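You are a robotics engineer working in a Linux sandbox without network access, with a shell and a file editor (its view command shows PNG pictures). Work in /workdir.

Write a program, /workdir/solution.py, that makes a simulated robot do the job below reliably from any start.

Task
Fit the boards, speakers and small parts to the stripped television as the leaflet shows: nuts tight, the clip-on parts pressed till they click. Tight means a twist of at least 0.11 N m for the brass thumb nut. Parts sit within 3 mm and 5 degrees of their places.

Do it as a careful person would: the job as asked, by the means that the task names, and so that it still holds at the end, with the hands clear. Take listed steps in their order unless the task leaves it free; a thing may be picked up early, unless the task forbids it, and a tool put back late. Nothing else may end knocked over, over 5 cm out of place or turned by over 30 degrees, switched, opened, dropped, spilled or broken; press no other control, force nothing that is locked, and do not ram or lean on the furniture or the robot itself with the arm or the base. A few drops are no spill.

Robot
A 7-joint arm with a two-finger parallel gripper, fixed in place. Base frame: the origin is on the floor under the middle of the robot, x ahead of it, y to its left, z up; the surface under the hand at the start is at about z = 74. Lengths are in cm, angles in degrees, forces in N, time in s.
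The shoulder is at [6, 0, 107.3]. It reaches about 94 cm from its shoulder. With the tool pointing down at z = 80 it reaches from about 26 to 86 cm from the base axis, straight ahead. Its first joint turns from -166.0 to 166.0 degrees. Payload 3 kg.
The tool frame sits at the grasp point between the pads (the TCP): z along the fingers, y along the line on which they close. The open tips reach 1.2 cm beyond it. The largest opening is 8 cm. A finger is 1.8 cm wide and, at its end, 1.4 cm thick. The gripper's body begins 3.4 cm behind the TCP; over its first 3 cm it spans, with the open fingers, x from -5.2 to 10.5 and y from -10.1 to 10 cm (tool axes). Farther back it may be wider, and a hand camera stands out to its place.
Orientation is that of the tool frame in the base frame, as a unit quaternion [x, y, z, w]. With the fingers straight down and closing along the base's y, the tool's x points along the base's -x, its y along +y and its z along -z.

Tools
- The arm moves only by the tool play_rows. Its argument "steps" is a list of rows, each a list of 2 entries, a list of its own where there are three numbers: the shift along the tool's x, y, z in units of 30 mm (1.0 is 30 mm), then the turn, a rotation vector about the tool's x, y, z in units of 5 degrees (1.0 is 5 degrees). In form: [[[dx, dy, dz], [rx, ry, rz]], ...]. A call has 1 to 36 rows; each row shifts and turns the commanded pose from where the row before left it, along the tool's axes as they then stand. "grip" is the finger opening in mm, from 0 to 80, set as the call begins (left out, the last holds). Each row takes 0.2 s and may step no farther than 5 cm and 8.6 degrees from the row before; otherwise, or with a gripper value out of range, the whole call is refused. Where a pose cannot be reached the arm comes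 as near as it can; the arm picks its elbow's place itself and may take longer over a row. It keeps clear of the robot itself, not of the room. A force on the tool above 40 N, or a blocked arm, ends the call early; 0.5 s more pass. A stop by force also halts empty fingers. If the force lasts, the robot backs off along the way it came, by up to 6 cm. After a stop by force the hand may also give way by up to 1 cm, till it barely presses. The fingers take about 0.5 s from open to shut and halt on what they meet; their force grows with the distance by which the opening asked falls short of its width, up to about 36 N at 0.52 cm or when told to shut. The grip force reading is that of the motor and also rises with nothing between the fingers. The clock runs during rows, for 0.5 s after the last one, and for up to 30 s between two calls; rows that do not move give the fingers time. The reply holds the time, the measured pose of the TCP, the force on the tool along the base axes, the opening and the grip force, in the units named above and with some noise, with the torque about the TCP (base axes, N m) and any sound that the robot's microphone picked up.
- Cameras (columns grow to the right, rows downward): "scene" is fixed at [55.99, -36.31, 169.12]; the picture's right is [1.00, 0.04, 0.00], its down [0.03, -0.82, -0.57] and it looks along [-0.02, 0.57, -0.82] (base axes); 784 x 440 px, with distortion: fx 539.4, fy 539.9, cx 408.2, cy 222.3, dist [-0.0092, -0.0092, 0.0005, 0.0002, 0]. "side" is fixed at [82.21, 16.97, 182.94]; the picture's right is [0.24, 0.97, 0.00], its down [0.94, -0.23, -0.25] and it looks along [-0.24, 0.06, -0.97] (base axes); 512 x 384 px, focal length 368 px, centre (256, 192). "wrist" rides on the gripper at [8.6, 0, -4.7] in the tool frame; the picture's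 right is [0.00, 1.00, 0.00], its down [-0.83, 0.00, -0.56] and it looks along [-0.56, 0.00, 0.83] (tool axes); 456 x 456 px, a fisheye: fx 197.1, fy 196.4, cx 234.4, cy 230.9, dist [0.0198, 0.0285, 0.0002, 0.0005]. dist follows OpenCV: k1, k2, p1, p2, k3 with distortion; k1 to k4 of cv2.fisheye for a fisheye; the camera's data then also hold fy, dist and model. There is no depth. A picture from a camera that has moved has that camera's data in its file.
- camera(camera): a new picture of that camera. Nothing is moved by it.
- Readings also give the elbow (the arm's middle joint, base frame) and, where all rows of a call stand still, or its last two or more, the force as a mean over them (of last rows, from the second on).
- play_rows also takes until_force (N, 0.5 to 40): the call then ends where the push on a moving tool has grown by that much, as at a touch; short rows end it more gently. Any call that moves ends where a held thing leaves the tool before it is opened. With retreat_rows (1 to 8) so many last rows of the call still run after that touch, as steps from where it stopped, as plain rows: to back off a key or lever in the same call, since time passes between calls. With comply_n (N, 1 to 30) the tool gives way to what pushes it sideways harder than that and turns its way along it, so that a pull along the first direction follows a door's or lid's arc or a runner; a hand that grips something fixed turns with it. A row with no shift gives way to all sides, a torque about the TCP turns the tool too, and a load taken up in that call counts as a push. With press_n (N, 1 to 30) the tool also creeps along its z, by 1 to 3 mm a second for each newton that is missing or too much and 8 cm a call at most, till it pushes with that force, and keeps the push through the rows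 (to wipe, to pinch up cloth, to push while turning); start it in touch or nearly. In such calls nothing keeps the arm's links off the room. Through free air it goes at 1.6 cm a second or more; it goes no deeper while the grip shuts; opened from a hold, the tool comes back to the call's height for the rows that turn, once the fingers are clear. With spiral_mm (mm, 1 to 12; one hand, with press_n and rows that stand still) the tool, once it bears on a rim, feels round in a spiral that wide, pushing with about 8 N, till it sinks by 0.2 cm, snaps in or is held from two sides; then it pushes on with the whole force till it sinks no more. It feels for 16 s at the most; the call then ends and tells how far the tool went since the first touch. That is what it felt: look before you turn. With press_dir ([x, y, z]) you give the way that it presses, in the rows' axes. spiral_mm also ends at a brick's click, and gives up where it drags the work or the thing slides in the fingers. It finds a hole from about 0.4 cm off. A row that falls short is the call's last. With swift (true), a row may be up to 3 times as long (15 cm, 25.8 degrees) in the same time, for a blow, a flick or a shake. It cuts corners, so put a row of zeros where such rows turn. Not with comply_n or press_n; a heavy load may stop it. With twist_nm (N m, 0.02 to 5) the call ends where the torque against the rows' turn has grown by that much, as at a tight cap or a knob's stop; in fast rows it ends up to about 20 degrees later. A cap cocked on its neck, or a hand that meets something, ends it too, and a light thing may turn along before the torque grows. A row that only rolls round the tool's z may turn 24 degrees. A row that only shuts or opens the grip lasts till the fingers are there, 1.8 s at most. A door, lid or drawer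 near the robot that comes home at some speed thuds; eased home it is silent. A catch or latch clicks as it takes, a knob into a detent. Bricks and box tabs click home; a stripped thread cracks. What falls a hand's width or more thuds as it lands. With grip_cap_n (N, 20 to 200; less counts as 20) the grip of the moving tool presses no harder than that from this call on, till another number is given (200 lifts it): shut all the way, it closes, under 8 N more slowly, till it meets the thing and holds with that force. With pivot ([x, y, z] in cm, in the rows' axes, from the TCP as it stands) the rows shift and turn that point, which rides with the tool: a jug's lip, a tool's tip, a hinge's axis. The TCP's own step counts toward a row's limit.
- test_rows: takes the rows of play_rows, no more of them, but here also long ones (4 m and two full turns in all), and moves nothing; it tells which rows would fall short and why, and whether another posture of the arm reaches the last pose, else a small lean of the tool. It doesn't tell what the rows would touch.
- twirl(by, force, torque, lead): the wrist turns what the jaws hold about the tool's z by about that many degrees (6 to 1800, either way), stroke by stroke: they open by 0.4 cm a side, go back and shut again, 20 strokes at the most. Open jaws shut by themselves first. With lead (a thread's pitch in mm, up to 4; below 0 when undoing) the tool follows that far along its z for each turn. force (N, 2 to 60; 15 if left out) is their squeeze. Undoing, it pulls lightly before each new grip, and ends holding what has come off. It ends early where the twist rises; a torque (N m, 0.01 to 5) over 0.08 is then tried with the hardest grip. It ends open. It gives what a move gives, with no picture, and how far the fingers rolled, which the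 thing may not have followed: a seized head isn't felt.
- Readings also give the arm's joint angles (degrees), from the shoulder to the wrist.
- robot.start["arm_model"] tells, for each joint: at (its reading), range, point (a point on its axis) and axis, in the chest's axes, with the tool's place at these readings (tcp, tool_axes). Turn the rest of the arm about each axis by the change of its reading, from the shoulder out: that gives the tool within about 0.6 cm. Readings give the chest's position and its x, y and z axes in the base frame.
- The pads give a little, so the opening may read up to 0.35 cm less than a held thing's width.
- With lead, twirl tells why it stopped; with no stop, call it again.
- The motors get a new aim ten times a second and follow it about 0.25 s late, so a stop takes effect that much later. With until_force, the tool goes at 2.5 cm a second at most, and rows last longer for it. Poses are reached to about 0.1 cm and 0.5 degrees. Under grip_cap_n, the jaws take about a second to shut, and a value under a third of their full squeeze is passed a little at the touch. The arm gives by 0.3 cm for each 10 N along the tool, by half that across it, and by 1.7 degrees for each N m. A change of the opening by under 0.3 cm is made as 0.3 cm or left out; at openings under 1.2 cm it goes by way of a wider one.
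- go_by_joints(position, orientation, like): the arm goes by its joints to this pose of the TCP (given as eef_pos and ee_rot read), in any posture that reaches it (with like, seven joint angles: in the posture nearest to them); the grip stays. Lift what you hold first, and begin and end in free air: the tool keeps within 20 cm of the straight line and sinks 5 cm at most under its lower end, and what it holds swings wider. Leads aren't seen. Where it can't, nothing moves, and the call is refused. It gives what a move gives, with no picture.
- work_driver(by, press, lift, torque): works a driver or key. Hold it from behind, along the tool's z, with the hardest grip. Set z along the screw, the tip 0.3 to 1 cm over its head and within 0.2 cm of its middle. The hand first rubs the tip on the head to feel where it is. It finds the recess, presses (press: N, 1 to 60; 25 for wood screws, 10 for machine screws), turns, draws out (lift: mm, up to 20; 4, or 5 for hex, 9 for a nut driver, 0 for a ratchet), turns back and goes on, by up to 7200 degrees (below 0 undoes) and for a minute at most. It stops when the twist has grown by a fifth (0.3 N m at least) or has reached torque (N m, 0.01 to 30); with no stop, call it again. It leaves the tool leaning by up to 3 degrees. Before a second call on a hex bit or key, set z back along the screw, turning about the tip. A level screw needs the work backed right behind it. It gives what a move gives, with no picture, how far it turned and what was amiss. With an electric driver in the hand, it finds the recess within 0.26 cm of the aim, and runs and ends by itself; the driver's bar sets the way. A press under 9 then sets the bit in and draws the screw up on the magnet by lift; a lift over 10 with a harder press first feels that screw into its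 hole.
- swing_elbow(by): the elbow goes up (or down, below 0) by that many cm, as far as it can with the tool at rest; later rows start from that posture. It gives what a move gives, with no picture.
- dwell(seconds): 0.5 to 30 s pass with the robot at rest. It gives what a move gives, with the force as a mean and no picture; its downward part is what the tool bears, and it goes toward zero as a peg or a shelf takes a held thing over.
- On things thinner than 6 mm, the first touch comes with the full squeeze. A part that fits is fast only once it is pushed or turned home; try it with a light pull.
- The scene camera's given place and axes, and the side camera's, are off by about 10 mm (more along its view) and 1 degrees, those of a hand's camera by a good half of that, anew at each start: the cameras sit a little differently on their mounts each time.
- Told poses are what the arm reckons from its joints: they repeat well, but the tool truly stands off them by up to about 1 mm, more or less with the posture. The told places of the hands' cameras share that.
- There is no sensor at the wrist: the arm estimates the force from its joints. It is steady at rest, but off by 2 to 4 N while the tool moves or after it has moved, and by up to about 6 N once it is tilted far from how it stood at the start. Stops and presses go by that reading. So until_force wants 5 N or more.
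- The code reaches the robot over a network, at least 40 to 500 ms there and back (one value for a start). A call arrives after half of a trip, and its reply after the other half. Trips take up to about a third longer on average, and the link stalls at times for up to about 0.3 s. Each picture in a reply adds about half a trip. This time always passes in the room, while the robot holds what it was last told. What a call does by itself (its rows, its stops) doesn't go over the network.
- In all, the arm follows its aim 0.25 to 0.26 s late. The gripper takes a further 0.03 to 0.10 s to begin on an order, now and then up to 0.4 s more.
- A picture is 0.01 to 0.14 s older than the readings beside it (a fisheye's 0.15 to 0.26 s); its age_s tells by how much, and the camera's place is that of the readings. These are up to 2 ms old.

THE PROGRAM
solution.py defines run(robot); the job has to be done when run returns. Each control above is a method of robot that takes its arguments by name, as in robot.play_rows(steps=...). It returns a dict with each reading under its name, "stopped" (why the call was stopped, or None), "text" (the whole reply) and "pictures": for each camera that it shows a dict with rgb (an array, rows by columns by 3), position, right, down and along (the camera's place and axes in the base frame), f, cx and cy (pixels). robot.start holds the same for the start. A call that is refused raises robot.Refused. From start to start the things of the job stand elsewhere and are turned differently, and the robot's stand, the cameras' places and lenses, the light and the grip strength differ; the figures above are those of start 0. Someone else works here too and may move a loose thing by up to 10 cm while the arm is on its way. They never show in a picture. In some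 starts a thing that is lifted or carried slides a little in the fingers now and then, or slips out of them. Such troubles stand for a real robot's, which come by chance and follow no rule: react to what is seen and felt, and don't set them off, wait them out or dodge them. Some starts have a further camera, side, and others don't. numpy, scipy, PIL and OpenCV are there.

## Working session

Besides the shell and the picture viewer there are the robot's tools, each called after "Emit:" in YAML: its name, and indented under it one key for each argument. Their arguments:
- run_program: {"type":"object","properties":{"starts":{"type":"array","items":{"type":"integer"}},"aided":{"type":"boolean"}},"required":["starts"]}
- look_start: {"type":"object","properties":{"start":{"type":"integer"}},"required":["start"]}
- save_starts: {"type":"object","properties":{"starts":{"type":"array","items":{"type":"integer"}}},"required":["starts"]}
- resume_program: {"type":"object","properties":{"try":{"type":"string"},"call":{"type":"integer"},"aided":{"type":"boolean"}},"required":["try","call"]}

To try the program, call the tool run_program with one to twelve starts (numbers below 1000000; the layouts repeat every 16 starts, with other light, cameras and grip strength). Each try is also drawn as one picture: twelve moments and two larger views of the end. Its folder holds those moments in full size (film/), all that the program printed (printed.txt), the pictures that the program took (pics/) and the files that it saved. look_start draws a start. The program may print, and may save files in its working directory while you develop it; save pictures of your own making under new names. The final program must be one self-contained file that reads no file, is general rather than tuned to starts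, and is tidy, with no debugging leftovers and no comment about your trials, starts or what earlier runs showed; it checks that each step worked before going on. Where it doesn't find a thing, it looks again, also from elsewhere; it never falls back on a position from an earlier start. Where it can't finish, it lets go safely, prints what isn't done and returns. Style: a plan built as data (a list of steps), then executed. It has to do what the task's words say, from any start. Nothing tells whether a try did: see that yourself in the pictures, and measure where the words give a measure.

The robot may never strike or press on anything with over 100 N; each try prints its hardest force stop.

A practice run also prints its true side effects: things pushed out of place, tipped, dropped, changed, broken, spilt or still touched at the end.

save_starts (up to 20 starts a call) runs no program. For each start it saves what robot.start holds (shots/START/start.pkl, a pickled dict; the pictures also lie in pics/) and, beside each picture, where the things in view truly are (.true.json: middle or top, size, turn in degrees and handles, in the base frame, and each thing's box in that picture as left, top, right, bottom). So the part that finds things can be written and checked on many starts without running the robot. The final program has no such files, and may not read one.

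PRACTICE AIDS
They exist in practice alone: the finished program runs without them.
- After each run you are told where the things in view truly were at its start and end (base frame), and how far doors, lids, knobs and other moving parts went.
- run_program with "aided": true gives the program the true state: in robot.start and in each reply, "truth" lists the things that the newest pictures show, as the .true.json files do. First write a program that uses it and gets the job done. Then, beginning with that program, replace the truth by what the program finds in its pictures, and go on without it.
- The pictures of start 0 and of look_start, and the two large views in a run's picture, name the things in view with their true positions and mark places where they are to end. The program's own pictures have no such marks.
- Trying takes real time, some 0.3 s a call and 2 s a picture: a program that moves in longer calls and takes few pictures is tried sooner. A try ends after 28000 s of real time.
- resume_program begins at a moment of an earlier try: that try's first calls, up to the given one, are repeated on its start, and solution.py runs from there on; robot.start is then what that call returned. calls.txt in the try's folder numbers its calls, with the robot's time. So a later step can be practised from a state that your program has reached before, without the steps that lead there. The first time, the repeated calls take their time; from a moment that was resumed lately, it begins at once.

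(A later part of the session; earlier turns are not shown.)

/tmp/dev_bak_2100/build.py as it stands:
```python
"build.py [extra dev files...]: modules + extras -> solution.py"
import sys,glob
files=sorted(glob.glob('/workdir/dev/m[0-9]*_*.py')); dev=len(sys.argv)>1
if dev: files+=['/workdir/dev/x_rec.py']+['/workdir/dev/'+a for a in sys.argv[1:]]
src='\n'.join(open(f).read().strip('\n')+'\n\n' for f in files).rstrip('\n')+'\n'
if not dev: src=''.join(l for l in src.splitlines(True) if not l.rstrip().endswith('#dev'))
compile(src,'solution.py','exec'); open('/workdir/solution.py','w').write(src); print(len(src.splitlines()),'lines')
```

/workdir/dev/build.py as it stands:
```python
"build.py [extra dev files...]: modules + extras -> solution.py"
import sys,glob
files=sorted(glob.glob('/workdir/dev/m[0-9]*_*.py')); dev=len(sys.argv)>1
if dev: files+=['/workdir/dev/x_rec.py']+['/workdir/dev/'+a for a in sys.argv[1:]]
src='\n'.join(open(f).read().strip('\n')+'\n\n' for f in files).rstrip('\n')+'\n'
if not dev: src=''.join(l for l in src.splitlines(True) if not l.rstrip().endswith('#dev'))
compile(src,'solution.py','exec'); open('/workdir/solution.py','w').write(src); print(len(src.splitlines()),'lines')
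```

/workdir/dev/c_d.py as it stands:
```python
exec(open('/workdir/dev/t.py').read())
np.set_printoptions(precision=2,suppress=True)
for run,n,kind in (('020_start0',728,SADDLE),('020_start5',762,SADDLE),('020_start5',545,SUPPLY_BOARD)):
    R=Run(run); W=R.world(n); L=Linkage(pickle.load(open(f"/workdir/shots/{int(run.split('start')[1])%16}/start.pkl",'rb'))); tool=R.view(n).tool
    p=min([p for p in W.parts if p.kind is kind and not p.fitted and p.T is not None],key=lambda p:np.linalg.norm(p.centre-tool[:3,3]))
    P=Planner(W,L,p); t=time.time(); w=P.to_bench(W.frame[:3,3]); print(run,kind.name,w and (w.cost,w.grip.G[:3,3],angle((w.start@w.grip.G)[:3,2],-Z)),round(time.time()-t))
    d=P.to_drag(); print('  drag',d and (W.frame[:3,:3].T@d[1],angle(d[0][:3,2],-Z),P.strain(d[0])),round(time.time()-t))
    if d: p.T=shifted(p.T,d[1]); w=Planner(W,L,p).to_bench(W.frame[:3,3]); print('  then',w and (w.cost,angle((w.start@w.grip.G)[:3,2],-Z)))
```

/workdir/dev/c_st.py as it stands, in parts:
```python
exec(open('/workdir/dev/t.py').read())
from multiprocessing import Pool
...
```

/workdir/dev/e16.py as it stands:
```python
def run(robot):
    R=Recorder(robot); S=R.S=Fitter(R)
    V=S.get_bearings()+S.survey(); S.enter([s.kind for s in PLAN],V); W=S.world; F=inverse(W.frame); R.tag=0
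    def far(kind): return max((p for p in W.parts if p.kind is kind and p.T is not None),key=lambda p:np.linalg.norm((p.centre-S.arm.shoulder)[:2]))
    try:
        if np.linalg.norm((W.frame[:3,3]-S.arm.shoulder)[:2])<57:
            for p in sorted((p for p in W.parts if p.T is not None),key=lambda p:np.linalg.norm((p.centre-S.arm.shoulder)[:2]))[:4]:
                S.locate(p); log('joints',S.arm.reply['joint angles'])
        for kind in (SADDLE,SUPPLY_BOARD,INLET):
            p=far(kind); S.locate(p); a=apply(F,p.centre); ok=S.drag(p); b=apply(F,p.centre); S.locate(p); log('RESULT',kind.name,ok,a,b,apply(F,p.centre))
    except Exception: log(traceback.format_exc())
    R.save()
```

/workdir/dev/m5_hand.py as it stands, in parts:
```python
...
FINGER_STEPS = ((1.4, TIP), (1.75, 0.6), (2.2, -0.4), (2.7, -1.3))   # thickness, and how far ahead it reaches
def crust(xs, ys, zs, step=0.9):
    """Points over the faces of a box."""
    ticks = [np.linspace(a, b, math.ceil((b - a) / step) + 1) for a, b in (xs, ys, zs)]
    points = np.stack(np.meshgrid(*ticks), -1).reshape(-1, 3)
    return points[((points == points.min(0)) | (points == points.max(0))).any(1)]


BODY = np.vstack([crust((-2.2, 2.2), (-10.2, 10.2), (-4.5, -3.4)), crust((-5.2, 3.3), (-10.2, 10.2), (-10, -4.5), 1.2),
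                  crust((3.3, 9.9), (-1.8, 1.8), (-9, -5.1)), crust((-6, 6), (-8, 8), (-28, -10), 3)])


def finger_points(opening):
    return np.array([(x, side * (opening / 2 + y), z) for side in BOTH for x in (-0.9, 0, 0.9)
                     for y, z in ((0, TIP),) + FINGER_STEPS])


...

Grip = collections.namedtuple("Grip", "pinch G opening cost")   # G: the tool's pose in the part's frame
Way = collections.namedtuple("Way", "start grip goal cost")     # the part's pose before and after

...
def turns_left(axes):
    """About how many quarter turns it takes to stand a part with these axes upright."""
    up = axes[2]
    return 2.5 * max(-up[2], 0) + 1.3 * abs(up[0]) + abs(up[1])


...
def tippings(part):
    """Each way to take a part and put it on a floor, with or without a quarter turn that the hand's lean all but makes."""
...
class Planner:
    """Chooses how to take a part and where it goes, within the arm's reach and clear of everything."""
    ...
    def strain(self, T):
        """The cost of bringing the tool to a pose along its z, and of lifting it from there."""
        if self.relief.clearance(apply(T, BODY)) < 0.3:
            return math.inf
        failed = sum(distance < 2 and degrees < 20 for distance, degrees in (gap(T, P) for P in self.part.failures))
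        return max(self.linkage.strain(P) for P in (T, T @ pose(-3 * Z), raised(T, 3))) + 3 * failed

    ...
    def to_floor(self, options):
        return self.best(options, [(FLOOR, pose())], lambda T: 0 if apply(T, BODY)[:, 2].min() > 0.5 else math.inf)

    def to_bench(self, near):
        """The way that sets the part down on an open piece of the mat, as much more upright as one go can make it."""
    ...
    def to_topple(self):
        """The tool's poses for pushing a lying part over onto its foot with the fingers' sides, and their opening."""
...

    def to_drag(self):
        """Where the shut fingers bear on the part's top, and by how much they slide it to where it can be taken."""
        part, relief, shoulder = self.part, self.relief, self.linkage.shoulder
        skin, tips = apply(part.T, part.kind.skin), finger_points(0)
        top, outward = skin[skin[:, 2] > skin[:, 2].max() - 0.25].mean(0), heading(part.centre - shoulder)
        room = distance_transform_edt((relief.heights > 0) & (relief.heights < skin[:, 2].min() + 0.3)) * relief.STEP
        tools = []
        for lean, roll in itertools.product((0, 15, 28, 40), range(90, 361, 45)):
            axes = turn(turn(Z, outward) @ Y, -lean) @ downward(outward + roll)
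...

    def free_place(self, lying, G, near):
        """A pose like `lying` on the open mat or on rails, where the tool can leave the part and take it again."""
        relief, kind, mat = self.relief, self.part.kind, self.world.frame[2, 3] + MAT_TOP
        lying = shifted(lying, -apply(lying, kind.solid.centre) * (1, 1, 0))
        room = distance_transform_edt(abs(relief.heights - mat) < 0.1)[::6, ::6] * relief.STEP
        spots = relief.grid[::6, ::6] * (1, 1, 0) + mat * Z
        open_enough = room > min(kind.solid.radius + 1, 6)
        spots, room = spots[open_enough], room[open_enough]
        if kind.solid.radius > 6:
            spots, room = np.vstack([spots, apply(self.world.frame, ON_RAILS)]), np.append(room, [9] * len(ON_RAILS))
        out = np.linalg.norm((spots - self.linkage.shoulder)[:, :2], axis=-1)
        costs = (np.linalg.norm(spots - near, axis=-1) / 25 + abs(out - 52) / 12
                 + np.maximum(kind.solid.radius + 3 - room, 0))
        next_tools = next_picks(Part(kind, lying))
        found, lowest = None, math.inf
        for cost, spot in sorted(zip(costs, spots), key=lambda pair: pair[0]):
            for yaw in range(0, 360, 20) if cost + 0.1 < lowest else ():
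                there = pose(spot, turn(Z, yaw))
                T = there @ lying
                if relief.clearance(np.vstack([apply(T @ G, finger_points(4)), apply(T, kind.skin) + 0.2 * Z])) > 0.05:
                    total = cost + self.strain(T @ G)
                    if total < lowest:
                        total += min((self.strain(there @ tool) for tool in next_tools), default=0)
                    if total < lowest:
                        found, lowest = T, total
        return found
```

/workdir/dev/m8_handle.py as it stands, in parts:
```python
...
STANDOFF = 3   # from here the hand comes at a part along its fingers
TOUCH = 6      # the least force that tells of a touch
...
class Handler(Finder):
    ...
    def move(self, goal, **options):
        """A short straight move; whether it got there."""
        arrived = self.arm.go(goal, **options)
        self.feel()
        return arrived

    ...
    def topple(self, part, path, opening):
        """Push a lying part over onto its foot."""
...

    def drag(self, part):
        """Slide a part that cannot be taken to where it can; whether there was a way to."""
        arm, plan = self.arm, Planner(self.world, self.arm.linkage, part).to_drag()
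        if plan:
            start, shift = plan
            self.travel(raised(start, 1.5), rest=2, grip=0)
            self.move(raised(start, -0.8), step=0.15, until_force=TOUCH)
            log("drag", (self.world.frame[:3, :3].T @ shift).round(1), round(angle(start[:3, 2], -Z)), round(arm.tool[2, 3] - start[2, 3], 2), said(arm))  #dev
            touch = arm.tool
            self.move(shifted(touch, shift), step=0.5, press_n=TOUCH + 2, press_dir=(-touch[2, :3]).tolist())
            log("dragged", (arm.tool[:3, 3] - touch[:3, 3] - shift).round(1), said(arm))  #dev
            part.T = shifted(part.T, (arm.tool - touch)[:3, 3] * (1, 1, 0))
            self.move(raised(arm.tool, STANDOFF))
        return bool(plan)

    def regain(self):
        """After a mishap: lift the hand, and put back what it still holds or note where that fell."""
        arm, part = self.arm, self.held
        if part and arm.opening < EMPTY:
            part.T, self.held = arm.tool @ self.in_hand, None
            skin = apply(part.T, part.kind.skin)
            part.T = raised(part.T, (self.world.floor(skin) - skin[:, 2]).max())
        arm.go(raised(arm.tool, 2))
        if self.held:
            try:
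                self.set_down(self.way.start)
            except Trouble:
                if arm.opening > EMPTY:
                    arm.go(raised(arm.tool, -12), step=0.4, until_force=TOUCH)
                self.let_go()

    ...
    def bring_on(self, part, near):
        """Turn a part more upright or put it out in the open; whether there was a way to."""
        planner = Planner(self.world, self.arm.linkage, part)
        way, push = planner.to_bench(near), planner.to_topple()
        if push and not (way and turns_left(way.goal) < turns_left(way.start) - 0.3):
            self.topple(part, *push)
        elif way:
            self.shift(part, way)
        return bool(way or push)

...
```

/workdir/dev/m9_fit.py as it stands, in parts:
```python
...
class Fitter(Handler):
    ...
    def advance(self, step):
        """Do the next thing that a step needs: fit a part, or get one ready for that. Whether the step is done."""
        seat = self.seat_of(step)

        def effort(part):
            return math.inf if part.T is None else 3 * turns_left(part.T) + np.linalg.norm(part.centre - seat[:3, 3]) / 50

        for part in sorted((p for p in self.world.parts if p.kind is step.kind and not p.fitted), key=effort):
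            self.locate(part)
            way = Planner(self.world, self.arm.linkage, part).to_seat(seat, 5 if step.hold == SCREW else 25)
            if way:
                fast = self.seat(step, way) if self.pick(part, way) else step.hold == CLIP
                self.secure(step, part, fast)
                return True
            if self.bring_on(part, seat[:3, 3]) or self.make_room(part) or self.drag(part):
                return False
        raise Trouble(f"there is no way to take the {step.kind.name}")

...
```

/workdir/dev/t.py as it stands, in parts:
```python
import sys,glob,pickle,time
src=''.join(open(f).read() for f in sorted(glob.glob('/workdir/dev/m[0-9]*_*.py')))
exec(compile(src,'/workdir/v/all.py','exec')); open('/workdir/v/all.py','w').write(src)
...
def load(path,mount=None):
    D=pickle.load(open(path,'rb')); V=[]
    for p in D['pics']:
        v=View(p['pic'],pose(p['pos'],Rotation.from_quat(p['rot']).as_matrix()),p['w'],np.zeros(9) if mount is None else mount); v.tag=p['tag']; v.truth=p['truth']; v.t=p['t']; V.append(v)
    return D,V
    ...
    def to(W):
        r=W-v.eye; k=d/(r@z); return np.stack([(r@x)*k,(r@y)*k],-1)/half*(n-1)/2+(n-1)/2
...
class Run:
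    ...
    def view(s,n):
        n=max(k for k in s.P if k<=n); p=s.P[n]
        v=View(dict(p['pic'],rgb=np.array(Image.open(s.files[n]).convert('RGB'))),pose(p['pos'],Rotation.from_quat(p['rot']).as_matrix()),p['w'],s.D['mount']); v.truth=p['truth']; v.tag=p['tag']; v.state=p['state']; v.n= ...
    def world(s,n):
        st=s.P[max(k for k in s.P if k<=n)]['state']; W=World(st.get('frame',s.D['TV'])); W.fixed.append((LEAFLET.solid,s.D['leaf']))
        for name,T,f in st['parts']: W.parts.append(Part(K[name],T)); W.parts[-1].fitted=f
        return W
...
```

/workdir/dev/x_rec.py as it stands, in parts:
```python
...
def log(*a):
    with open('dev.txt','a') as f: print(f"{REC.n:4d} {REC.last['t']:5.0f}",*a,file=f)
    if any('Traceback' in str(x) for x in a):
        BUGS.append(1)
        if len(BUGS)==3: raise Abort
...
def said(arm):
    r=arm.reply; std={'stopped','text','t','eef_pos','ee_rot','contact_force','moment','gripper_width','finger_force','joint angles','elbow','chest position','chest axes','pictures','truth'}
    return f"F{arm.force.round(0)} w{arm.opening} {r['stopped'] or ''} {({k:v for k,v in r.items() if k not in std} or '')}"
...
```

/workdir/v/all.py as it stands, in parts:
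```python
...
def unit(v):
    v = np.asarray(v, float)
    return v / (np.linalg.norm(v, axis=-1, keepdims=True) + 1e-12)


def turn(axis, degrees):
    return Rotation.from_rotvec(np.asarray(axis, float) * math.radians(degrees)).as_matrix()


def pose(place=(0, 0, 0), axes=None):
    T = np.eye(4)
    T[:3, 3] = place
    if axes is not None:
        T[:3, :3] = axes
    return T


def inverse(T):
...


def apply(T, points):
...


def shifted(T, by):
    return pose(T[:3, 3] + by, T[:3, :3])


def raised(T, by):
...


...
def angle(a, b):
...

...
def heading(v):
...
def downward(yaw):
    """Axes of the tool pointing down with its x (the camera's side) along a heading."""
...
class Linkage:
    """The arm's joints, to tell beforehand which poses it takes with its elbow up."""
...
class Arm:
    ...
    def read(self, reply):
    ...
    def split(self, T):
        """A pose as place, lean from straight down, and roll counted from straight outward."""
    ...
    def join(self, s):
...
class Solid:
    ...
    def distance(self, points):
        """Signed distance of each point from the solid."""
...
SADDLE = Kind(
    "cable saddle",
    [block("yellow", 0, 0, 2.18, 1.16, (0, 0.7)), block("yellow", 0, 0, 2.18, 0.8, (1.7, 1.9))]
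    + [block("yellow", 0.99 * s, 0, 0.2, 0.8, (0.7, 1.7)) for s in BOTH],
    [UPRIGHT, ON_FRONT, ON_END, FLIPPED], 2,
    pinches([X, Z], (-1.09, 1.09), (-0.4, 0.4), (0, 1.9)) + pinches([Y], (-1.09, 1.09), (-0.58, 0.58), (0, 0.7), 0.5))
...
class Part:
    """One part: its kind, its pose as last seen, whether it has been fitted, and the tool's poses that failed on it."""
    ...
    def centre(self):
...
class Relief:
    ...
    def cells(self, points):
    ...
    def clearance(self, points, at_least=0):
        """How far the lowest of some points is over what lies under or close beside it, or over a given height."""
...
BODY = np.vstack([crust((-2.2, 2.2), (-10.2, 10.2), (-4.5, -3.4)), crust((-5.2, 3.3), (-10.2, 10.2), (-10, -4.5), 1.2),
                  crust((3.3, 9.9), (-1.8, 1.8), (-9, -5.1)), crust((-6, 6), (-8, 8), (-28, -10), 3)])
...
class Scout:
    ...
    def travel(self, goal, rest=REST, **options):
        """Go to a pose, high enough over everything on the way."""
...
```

```bash
cd /workdir/dev; python - <<'E'
import re
def sub(f,a,b):
    s=open(f).read(); assert s.count(a)==1,(f,a,s.count(a)); open(f,'w').write(s.replace(a,b))
s=open('m5_hand.py').read()
a=s.index('    def to_drag(self):'); b=s.index('    def free_place(self')
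s=s[:a]+'''    def behind(self, axes, shift):
        """The cost and the pose of the shut fingers, with given axes, behind the part's top for a push by `shift`."""
        part, relief, ahead = self.part, self.relief, unit(shift)
        skin, fingers = apply(part.T, part.kind.skin), SHUT @ axes.T
        level = skin[:, 2].max() - CATCH
        crown, tips = skin[skin[:, 2] > level], fingers[fingers[:, 2] < fingers[:, 2].min() + CATCH]
        crown = crown[np.linalg.norm(crown - min(crown, key=lambda p: math.dist(p[:2], part.centre[:2])), axis=1) < 2.8]
        place = (crown.mean(0) - tips.mean(0)) * (1, 1, 0) + (level - tips[:, 2].min()) * Z
        place += ahead * ((crown @ ahead).min() - ((tips + place) @ ahead).max() - 0.4)
        swept = fingers + place + ALONG * shift
        rise = max((relief.heights[relief.cells(swept)] + 0.2 - swept[..., 2]).max(), 0)
        T = pose(place + rise * Z, axes)
        if rise > CATCH - 0.4 or part.kind.solid.distance(apply(inverse(part.T) @ T, SHUT)).min() < 0.15:
            return math.inf, T
        return rise + angle(axes[:, 2], -Z) / 40 + max(self.strain(shifted(T, shift * k)) for k in (0, 0.3, 0.6, 1)), T

    def to_push(self):
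        """A pose of the shut fingers behind the part, and the shift that brings it to where it can be taken."""
        part, relief, shoulder = self.part, self.relief, self.linkage.shoulder
        skin, outward = apply(part.T, part.kind.skin), heading(part.centre - shoulder)
        room = distance_transform_edt((relief.heights > 0) & (relief.heights < skin[:, 2].min() + 0.3)) * relief.STEP
        tools = [turn(turn(Z, outward) @ Y, -lean) @ downward(outward + roll)
                 for lean in (0, 15, 28, 40) for roll in range(90, 361, 30)]

        def drawback(shift):
            end = part.centre + shift
            return max(np.linalg.norm((end - shoulder)[:2]) - 62, 0) / 3 - min(room[relief.cells(end)], 8)

        fallback = None
        for shift in sorted((turn(Z, yaw) @ X * far for yaw in range(0, 360, 15) for far in (4, 8, 12)), key=drawback):
            swept = skin + ALONG[1:] * shift
            if room[relief.cells(part.centre + shift)] and (relief.heights[relief.cells(swept)] < swept[..., 2] + 0.3).all():
                cost, T = min((self.behind(axes, shift) for axes in tools), key=lambda pair: pair[0])
                if cost < math.inf:
                    if self.to_floor(tippings(Part(part.kind, shifted(part.T, shift)))):
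                        return T, shift
                    fallback = fallback or (T, shift)
        return fallback

'''+s[b:]
open('m5_hand.py','w').write(s)
sub('m5_hand.py','''def finger_points(opening):''','''SHUT = np.vstack([crust((-1, 1), (-thick, thick), (reach - 0.5, reach), 0.5) for thick, reach in FINGER_STEPS])


def finger_points(opening):''')
sub('m5_hand.py','''crust((-6, 6), (-8, 8), (-28, -10), 3)])


SHUT''','''crust((-6, 6), (-8, 8), (-28, -10), 3)])
SHUT''')
sub('m5_hand.py','''
Grip = collections''','''CATCH = 0.9   # how far under a part's top the fingertips reach to push it along
ALONG = np.linspace(0, 1, 25)[:, None, None]

Grip = collections''')
s=open('m8_handle.py').read()
a=s.index('    def drag(self, part):'); b=s.index('    def regain(self')
s=s[:a]+'''    def push(self, part):
        """Push a part that cannot be taken to where it can; whether there was a way to."""
        arm, plan = self.arm, Planner(self.world, self.arm.linkage, part).to_push()
        if plan:
            start, shift = plan
            self.travel(raised(start, 2), rest=2, grip=0)
            if self.move(start, step=0.2, until_force=TOUCH + 2):
                self.move(shifted(start, shift), step=0.4, until_force=2 * TOUCH)
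                part.T = shifted(part.T, (arm.tool - start)[:3, 3] * (1, 1, 0))
            else:
                part.failures.append(start)
            log("pushed", (self.world.frame[:3, :3].T @ shift).round(1), round(angle(start[:3, 2], -Z)), (arm.tool[:3, 3] - start[:3, 3] - shift).round(1), said(arm))  #dev
            self.move(raised(arm.tool, STANDOFF))
        return bool(plan)

'''+s[b:]
open('m8_handle.py','w').write(s)
sub('m9_fit.py','self.drag(part)','self.push(part)')
sub('m8_handle.py','''        way, push = planner.to_bench(near), planner.to_topple()
        if push and not (way and turns_left(way.goal) < turns_left(way.start) - 0.3):
            self.topple(part, *push)
        elif way:
            self.shift(part, way)
        return bool(way or push)''','''        way, nudge = planner.to_bench(near), planner.to_topple()
        if nudge and not (way and turns_left(way.goal) < turns_left(way.start) - 0.3):
            self.topple(part, *nudge)
        elif way:
            self.shift(part, way)
        return bool(way or nudge)''')
sub('e16.py','S.drag(p)','S.push(p)')
sub('c_d.py','to_drag','to_push')
E
export OMP_NUM_THREADS=1 OPENBLAS_NUM_THREADS=1; python c_d.py && python build.py e16.py
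```

```text
020_start0 cable saddle None 1
  drag (array([1.05, 3.86, 0.  ]), 28.00000000021554, np.float64(0.030606237541873107)) 7
  then None
020_start5 cable saddle None 3
  drag (array([1.03, 3.87, 0.  ]), 15.000000000427692, np.float64(0.002824005627590584)) 7
  then (np.float64(4.340442739896501), 33.66146831932237)
020_start5 supply board (np.float64(2.4143615858353566), array([-1.29,  0.71,  3.  ]), 8.91164699540929) 1
  drag (array([-10.39,  -6.01,   0.  ]), 15.000000000427692, np.float64(0.012649994230998468)) 1
  then (np.float64(2.6834383852209944), 17.527102518631587)
2144 lines
```

```bash
cd /workdir/dev; cat > c_d2.py <<'E'
exec(open('/workdir/dev/t.py').read().replace("src=''.join(open(f).read() for f in sorted(glob.glob('/workdir/dev/m[0-9]*_*.py')))","src=''.join(open(f).read() for f in sorted(glob.glob('/workdir/dev/m[0-9]*_*.py'))).replace('        if rise > CATCH - 0.4 or','        self.dbg=rise,part.kind.solid.distance(apply(inverse(part.T) @ T, SHUT)).min()\\n        if rise > CATCH - 0.4 or')"))
np.set_printoptions(precision=2,suppress=True)
for run,n,kind,shifts in (('020_start0',728,SADDLE,[(6,-10.4),(2.8,-2.8),(1,-3.9)]),('020_start5',762,SADDLE,[(3,-11.6),(2,-3.5)])):
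    R=Run(run); W=R.world(n); L=Linkage(pickle.load(open(f"/workdir/shots/{int(run.split('start')[1])%16}/start.pkl",'rb'))); tool=R.view(n).tool
    p=min([p for p in W.parts if p.kind is kind and not p.fitted and p.T is not None],key=lambda p:np.linalg.norm(p.centre-tool[:3,3]))
    P=Planner(W,L,p); outward=heading(p.centre-L.shoulder)
    for s in shifts:
        sh=W.frame[:3,:3]@(*s,0); print(run,s)
        for lean in (0,15,28,40,48):
            row=[]
            for roll in range(90,361,30):
                c,T=P.behind(turn(turn(Z, outward) @ Y, -lean) @ downward(outward + roll),sh)
                row.append('r%.1f'%P.dbg[0] if P.dbg[0]>.5 else 'd' if P.dbg[1]<.15 else 'body' if min(P.relief.clearance(apply(shifted(T,sh*k),BODY)) for k in (0,.3,.6,1))<.3 else 'far' if c>99 else '%.1f'%c)
            print('  ',lean,*row)
E
export OMP_NUM_THREADS=1 OPENBLAS_NUM_THREADS=1; python c_d2.py
```

```text
020_start0 (6, -10.4)
   0 r0.7 r0.7 r0.7 r0.7 r0.7 r0.7 r0.7 r0.7 r0.7 r0.7
   15 r0.7 r0.7 r0.7 r0.7 r0.7 r0.7 r0.7 r0.7 r0.7 r0.7
   28 r0.7 r0.7 r0.7 r0.7 r0.7 r0.6 r0.7 r0.7 r0.7 r0.7
   40 r0.7 r0.7 body r0.7 r0.7 body r0.7 r0.7 body r0.7
   48 r0.7 r0.5 body r0.7 r0.7 body r0.7 r0.5 body r0.7
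020_start0 (2.8, -2.8)
   0 r0.7 r0.7 r0.7 r0.7 r0.7 r0.7 r0.7 r0.7 r0.7 r0.7
   15 r0.7 r0.7 r0.7 r0.7 r0.7 r0.7 r0.7 r0.7 r0.7 r0.7
   28 r0.7 r0.7 r0.7 r0.7 r0.7 r0.7 r0.7 r0.7 r0.7 r0.7
   40 r0.7 r0.7 r0.7 r0.7 r0.7 r0.7 r0.7 r0.7 r0.7 r0.7
   48 r0.7 r0.7 r0.7 r0.7 r0.7 r0.5 r0.7 r0.7 r0.7 r0.7
020_start0 (1, -3.9)
   0 r0.7 r0.7 r0.7 r0.7 r0.7 r0.7 r0.7 r0.7 r0.7 r0.7
   15 r0.7 r0.7 far r0.7 r0.7 r0.5 r0.7 r0.7 far r0.7
   28 r0.7 body far r0.7 far body r0.7 body far r0.7
   40 body body body r0.7 body body body body body r0.7
   48 body body body r0.7 body body body body body r0.7
020_start5 (3, -11.6)
   0 body body body body body body body body body body
   15 body body body body body body body body body body
   28 body body body body body body body body body body
   40 body body body body body body body body body body
   48 body body body body body body body body body body
020_start5 (2, -3.5)
   0 r0.9 body body r1.5 r0.9 r0.9 r0.9 body body r1.5
   15 body body body r0.9 body body body body body r0.9
   28 body body body body body body body body body body
   40 body body body body body body body body body body
   48 r0.8 body body r0.7 body body r0.8 body body r0.7
```

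```bash
cd /workdir/dev; python - <<'E'
def sub(f,a,b):
    s=open(f).read(); assert s.count(a)==1,(f,a,s.count(a)); open(f,'w').write(s.replace(a,b))
sub('m5_hand.py','def behind(self, axes, shift):','def behind(self, axes, shift, aside):')
sub('m5_hand.py','''.max() - 0.4)
        swept = fingers + place + ALONG * shift
        rise = max((relief.heights[relief.cells(swept)] + 0.2 - swept[..., 2]).max(), 0)
        T = pose(place + rise * Z, axes)
        if rise > CATCH - 0.4 or''','''.max() - 0.4) + aside * np.cross(Z, ahead)
        swept = fingers + place + ALONG * shift
        rise = max((relief.heights[relief.cells(swept)] + 0.2 - swept[..., 2]).max(),
                   0.31 - relief.clearance(BODY @ axes.T + place + ALONG[::4] * shift).min(), 0)
        T = pose(place + rise * Z, axes)
        if rise > CATCH - 0.35 or''')
sub('m5_hand.py','''        return rise + angle(axes[:, 2], -Z) / 40 + max(self.strain(shifted(T, shift * k)) for k in (0, 0.3, 0.6, 1)), T''','''        return rise + abs(aside) + angle(axes[:, 2], -Z) / 40 + max(self.strain(T), self.strain(shifted(T, shift))), T''')
sub('m5_hand.py','''                cost, T = min((self.behind(axes, shift) for axes in tools), key=lambda pair: pair[0])''','''                choices = (self.behind(axes, shift, aside) for axes in tools for aside in (0, -0.8, 0.8))
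                cost, T = min(choices, key=lambda pair: pair[0])''')
sub('m5_hand.py','for lean in (0, 15, 28, 40) for roll in range(90, 361, 30)]','for lean in (0, 15, 28, 36, 43) for roll in range(90, 361, 30)]')
E
export OMP_NUM_THREADS=1 OPENBLAS_NUM_THREADS=1; python c_d.py
```

```text
020_start0 cable saddle None 1
  drag (array([  3.07, -11.6 ,   0.  ]), 36.00000000015773, np.float64(0.8337550027502687)) 3
  then (np.float64(1.7906237558876903), 18.490882196089377)
020_start5 cable saddle None 3
  drag (array([  3.13, -11.58,   0.  ]), 0.00011459665254114654, 0.0) 5
  then (np.float64(2.997816672064668), 0.7882610149270994)
020_start5 supply board (np.float64(2.4143615858353566), array([-1.29,  0.71,  3.  ]), 8.91164699540929) 1
  drag (array([-10.39,  -6.01,   0.  ]), 15.000000000427692, np.float64(0.012649994230998468)) 2
  then (np.float64(2.6834383852209944), 17.527102518631587)
```

```bash
cd /workdir/dev; sed -i 's/for kind in (SADDLE,SUPPLY_BOARD,INLET):/for kind in (SADDLE,INLET,NUT):/' e16.py; python build.py e16.py
```

```text
2146 lines
```

Emit:
run_program:
  starts: [0,5]
  aided: true

```text
start 0: the program ran to its end; ended at 286 s after 103 calls; force stops 0; side effects: none; picture: runs/022_start0/film.png
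truly, at the start (base frame, cm): nylon spacer middle [36.7, 24.8, 74.6], turned 81.0 degrees; nylon spacer middle [33.1, 31.8, 75.4], turned -127.0 degrees; nylon spacer middle [41.6, 22.8, 75.4], turned -68.0 degrees; nylon spacer middle [32.1, 34.9, 75.4], turned 172.0 degrees; green main board middle [85.7, 17.1, 76.8], turned -87.0 degrees; blue timing board middle [27.7, 60.2, 76.3], turned -45.0 degrees; brass thumb nut middle [37.1, 33.1, 75.5], turned -71.0 degrees; brass thumb nut middle [46.8, 22.2, 75.5], turned 22.0 degrees; brass thumb nut middle [51.2, 10.2, 74.7], turned 68.0 degrees; brass thumb nut middle [51.6, 18.5, 75.5], turned 4.0 degrees; black heat sink middle [84.3, -5.6, 75.3], turned 11.0 degrees; brown supply board middle [37.5, 67.2, 77.1], turned -32.0 degrees; tin shield middle [37.5, 51.0, 75.8], turned 32.0 degrees; small speaker middle [29.1, 48.1, 76.0], turned -45.0 degrees; small speaker middle [59.5, -0.8, 75.3], turned 144.0 degrees; white mains inlet middle [23.3, 57.8, 75.7], turned 179.0 degrees
truly, at the end (base frame, cm): nylon spacer middle [36.7, 24.8, 74.6], turned 81.0 degrees; nylon spacer middle [33.1, 31.8, 75.4], turned -127.0 degrees; nylon spacer middle [41.6, 22.8, 75.4], turned -68.0 degrees; nylon spacer middle [32.1, 34.9, 75.4], turned 172.0 degrees; green main board middle [85.7, 17.1, 76.8], turned -87.0 degrees; blue timing board middle [27.7, 60.2, 76.3], turned -45.0 degrees; brass thumb nut middle [37.1, 33.1, 75.5], turned -71.0 degrees; brass thumb nut middle [46.8, 22.2, 75.5], turned 22.0 degrees; brass thumb nut middle [51.2, 10.2, 74.7], turned 68.0 degrees; brass thumb nut middle [52.0, 18.1, 75.5], turned 15.0 degrees; black heat sink middle [84.3, -5.6, 75.3], turned 11.0 degrees; brown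 supply board middle [37.5, 67.2, 77.1], turned -32.0 degrees; tin shield middle [37.5, 51.0, 75.8], turned 32.0 degrees; small speaker middle [29.1, 48.1, 76.0], turned -45.0 degrees; small speaker middle [59.5, -0.8, 75.3], turned 144.0 degrees; white mains inlet middle [16.9, 58.1, 75.3], turned -141.0 degrees

start 5: the program ran to its end; ended at 229 s after 83 calls; force stops 0; side effects: none; picture: runs/022_start5/film.png
truly, at the start (base frame, cm): nylon spacer middle [26.9, 35.0, 74.6], turned -123.0 degrees; nylon spacer middle [23.2, 37.2, 74.6], turned 134.0 degrees; nylon spacer middle [40.0, 23.9, 75.4], turned -113.0 degrees; nylon spacer middle [25.7, 43.3, 75.4], turned 75.0 degrees; green main board middle [85.6, 14.1, 76.4], turned -67.0 degrees; blue timing board middle [20.6, 67.3, 76.3], turned -45.0 degrees; brass thumb nut middle [39.2, 30.2, 75.5], turned -177.0 degrees; brass thumb nut middle [31.7, 30.2, 74.7], turned -112.0 degrees; brass thumb nut middle [52.0, 14.4, 75.5], turned -2.0 degrees; brass thumb nut middle [36.7, 27.5, 75.5], turned -159.0 degrees; black heat sink middle [69.4, 22.8, 75.6], turned 50.0 degrees; brown supply board middle [27.2, 77.5, 76.4], turned -3.0 degrees; tin shield middle [32.7, 62.3, 75.8], turned -170.0 degrees; small speaker middle [22.0, 55.2, 76.0], turned -45.0 degrees; small speaker middle [60.5, 4.3, 76.0], turned -120.0 degrees; white mains inlet middle [19.2, 63.3, 75.7], turned 133.0 degrees
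truly, at the end (base frame, cm): nylon spacer middle [23.2, 37.2, 74.6], turned 134.0 degrees; nylon spacer middle [40.0, 23.9, 75.4], turned -113.0 degrees; green main board middle [85.6, 14.1, 76.4], turned -67.0 degrees; blue timing board middle [20.6, 67.3, 76.3], turned -45.0 degrees; brass thumb nut middle [31.7, 30.2, 74.7], turned -112.0 degrees; brass thumb nut middle [49.6, 15.3, 75.5], turned 10.0 degrees; brass thumb nut middle [36.7, 27.5, 75.5], turned -159.0 degrees; black heat sink middle [69.4, 22.8, 75.6], turned 50.0 degrees; brown supply board middle [27.2, 77.5, 76.4], turned -3.0 degrees; tin shield middle [32.7, 62.3, 75.8], turned -170.0 degrees; small speaker middle [22.0, 55.2, 76.0], turned -45.0 degrees; small speaker middle [60.5, 4.3, 76.0], turned -120.0 degrees; white mains inlet middle [9.3, 65.4, 75.3], turned 139.0 degrees; red key block middle [14.8, 53.2, 75.7], turned 150.0 degrees; yellow cable saddle middle [16.9, 45.2, 75.0], turned -133.0 degrees; yellow cable saddle middle [74.6, 28.2, 75.4], turned -147.0 degrees
```

```bash
cd /workdir/dev; python lg.py '022*' -1 99 . | cut -c1-230
```

```text
# 022_start0
27 46 calibrated [np.float64(0.53), np.float64(0.53), np.float64(0.53), np.float64(0.53)] [.26 .29 -.] [-.27 -.2 .13]
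41 111 identify cable saddle 1.02/0.46/0.33 t92
44 132 pushed [1. 3.9 -.] 28 [-.1 0 .] F[-1. -2. 2.] w0.0
51 145 identify cable saddle -.70/0.00/0.29 t85
61 168 identify cable saddle 1.11/0.53/0.32 t92
61 168 RESULT cable saddle True [46.61 1.69 -1.86] [47.6 5.53 -1.86] [46.69 2.32 -1.81]
67 183 identify mains inlet 1.37/0.67/0.12 t89/90 e[.1 .1 .1]
70 201 pushed [-11.6 -3.1 .] 0 [0 .2 .1] F[1. 0 2.] w0.0
77 212 identify mains inlet -.70/0.00/0.05 t102/117 e[-4. 6.8 -3.1]
87 235 identify mains inlet 1.45/0.72/0.18 t118/117 e[0 .1 .1]
87 235 RESULT mains inlet True [-41.43 -7.91 -.68] [-53.13 -10.89 -.68] [-46.18 -12.25 -1.05]
93 255 identify thumb nut .99/0.44/0.30 t1/0 e[.1 .1 .1]
96 269 pushed [11.6 -3.1 .] 28 [-4.9 8.4 .4] F[-1. -1. -.] w0.0 stop 8
103 285 identify thumb nut .79/0.43/0.24 t1/0 e[.1 .1 .1]
103 285 RESULT thumb nut True [6.41 -15.73 -.86] [8.59 -16.34 -.86] [7.04 -15.77 -.86]
# 022_start5
27 44 calibrated [np.float64(0.53), np.float64(0.53), np.float64(0.53), np.float64(0.53)] [.15 1.27 -.] [.22 .32 .02]
41 113 identify cable saddle 1.20/0.63/0.43 t90
44 125 pushed [2. -3.5 .] 15 [0 0 -.1] F[1. 1. .] w0.0
51 140 identify cable saddle 1.08/0.53/0.44 t90
51 140 RESULT cable saddle True [23.78 10.08 -.99] [25.82 6.6 -.99] [25.7 7.37 -.98]
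57 157 identify mains inlet 1.30/0.58/0.09 t89/90 e[0 0 .]
60 176 pushed [-8.5 -8.5 .] 0 [0 0 -.] F[3. 0 -.] w0.0
67 189 identify mains inlet 1.22/0.59/0.14 t89/90 e[0 0 -.]
67 189 RESULT mains inlet True [-38.21 -7.05 -.69] [-46.68 -15.55 -.69] [-46.62 -12.56 -1.13]
73 204 identify thumb nut .77/0.40/0.21 t0/0 e[0 0 .]
76 217 pushed [-4. 0 -.] 0 [0 .1 -.] F[2. -1. 1.] w0.0
83 228 identify thumb nut .87/0.39/0.30 t2/0 e[0 .1 .]
83 228 RESULT thumb nut True [19.59 -18.44 -.88] [15.53 -18.39 -.88] [17.21 -19.42 -.91]
```

```bash
cd /workdir/dev; python - <<'E'
def sub(f,a,b):
    s=open(f).read(); assert s.count(a)==1,(f,a,s.count(a)); open(f,'w').write(s.replace(a,b))
sub('m5_hand.py','''        return rise + abs(aside) + angle(axes[:, 2], -Z) / 40 + max(self.strain(T), self.strain(shifted(T, shift))), T''','''        askew = abs(aside) + abs(ahead @ axes[:, 1]) + angle(axes[:, 2], -Z) / 40
        return rise + askew + max(self.strain(T), self.strain(shifted(T, shift))), T''')
sub('m5_hand.py','''            swept = skin + ALONG[1:] * shift
''','''            swept = skin + 0.8 * unit(shift) + ALONG * shift
''')
sub('m5_hand.py','''                    fallback = fallback or (T, shift)''','''                    if not fallback and drawback(shift) < drawback(0 * shift):
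                        fallback = T, shift''')
sub('m5_hand.py','for far in (4, 8, 12))','for far in (4, 7, 10))')
E
export OMP_NUM_THREADS=1 OPENBLAS_NUM_THREADS=1; python c_d.py; python build.py e15.py; python - <<'E'
import re,builtins,ast,symtable
src=open('/workdir/solution.py').read(); g={}; exec(compile(src,'s','exec'),g)
def walk(t):
    for s in t.get_symbols():
        if s.is_global() and s.is_referenced() and s.get_name() not in g and not hasattr(builtins,s.get_name()): print('undefined',s.get_name(),t.get_name())
    for c in t.get_children(): walk(c)
walk(symtable.symtable(src,'s','exec')); print('ok')
E
```

```text
020_start0 cable saddle None 1
  drag (array([ 2.56, -9.67,  0.  ]), 36.00000000015773, np.float64(0.848454092107405)) 4
  then (np.float64(1.766410830010368), 18.490882196089377)
020_start5 cable saddle None 3
  drag (array([ 2.61, -9.65,  0.  ]), 0.00011459665254114654, 0.0) 4
  then (np.float64(2.9959026876803136), 0.7882610149270994)
020_start5 supply board (np.float64(2.4143615858353566), array([-1.29,  0.71,  3.  ]), 8.91164699540929) 1
  drag (array([-9.66, -2.6 ,  0.  ]), 15.000000000427692, np.float64(0.014930064324768526)) 2
  then (np.float64(2.6834409100204173), 23.226814310270974)
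2134 lines
undefined s top
undefined x top
undefined y top
undefined a top
undefined b top
undefined d top
undefined zs top
undefined outline top
undefined stuff top
undefined piece top
undefined k top
undefined thick top
undefined reach top
undefined self top
undefined points top
undefined over top
ok
```

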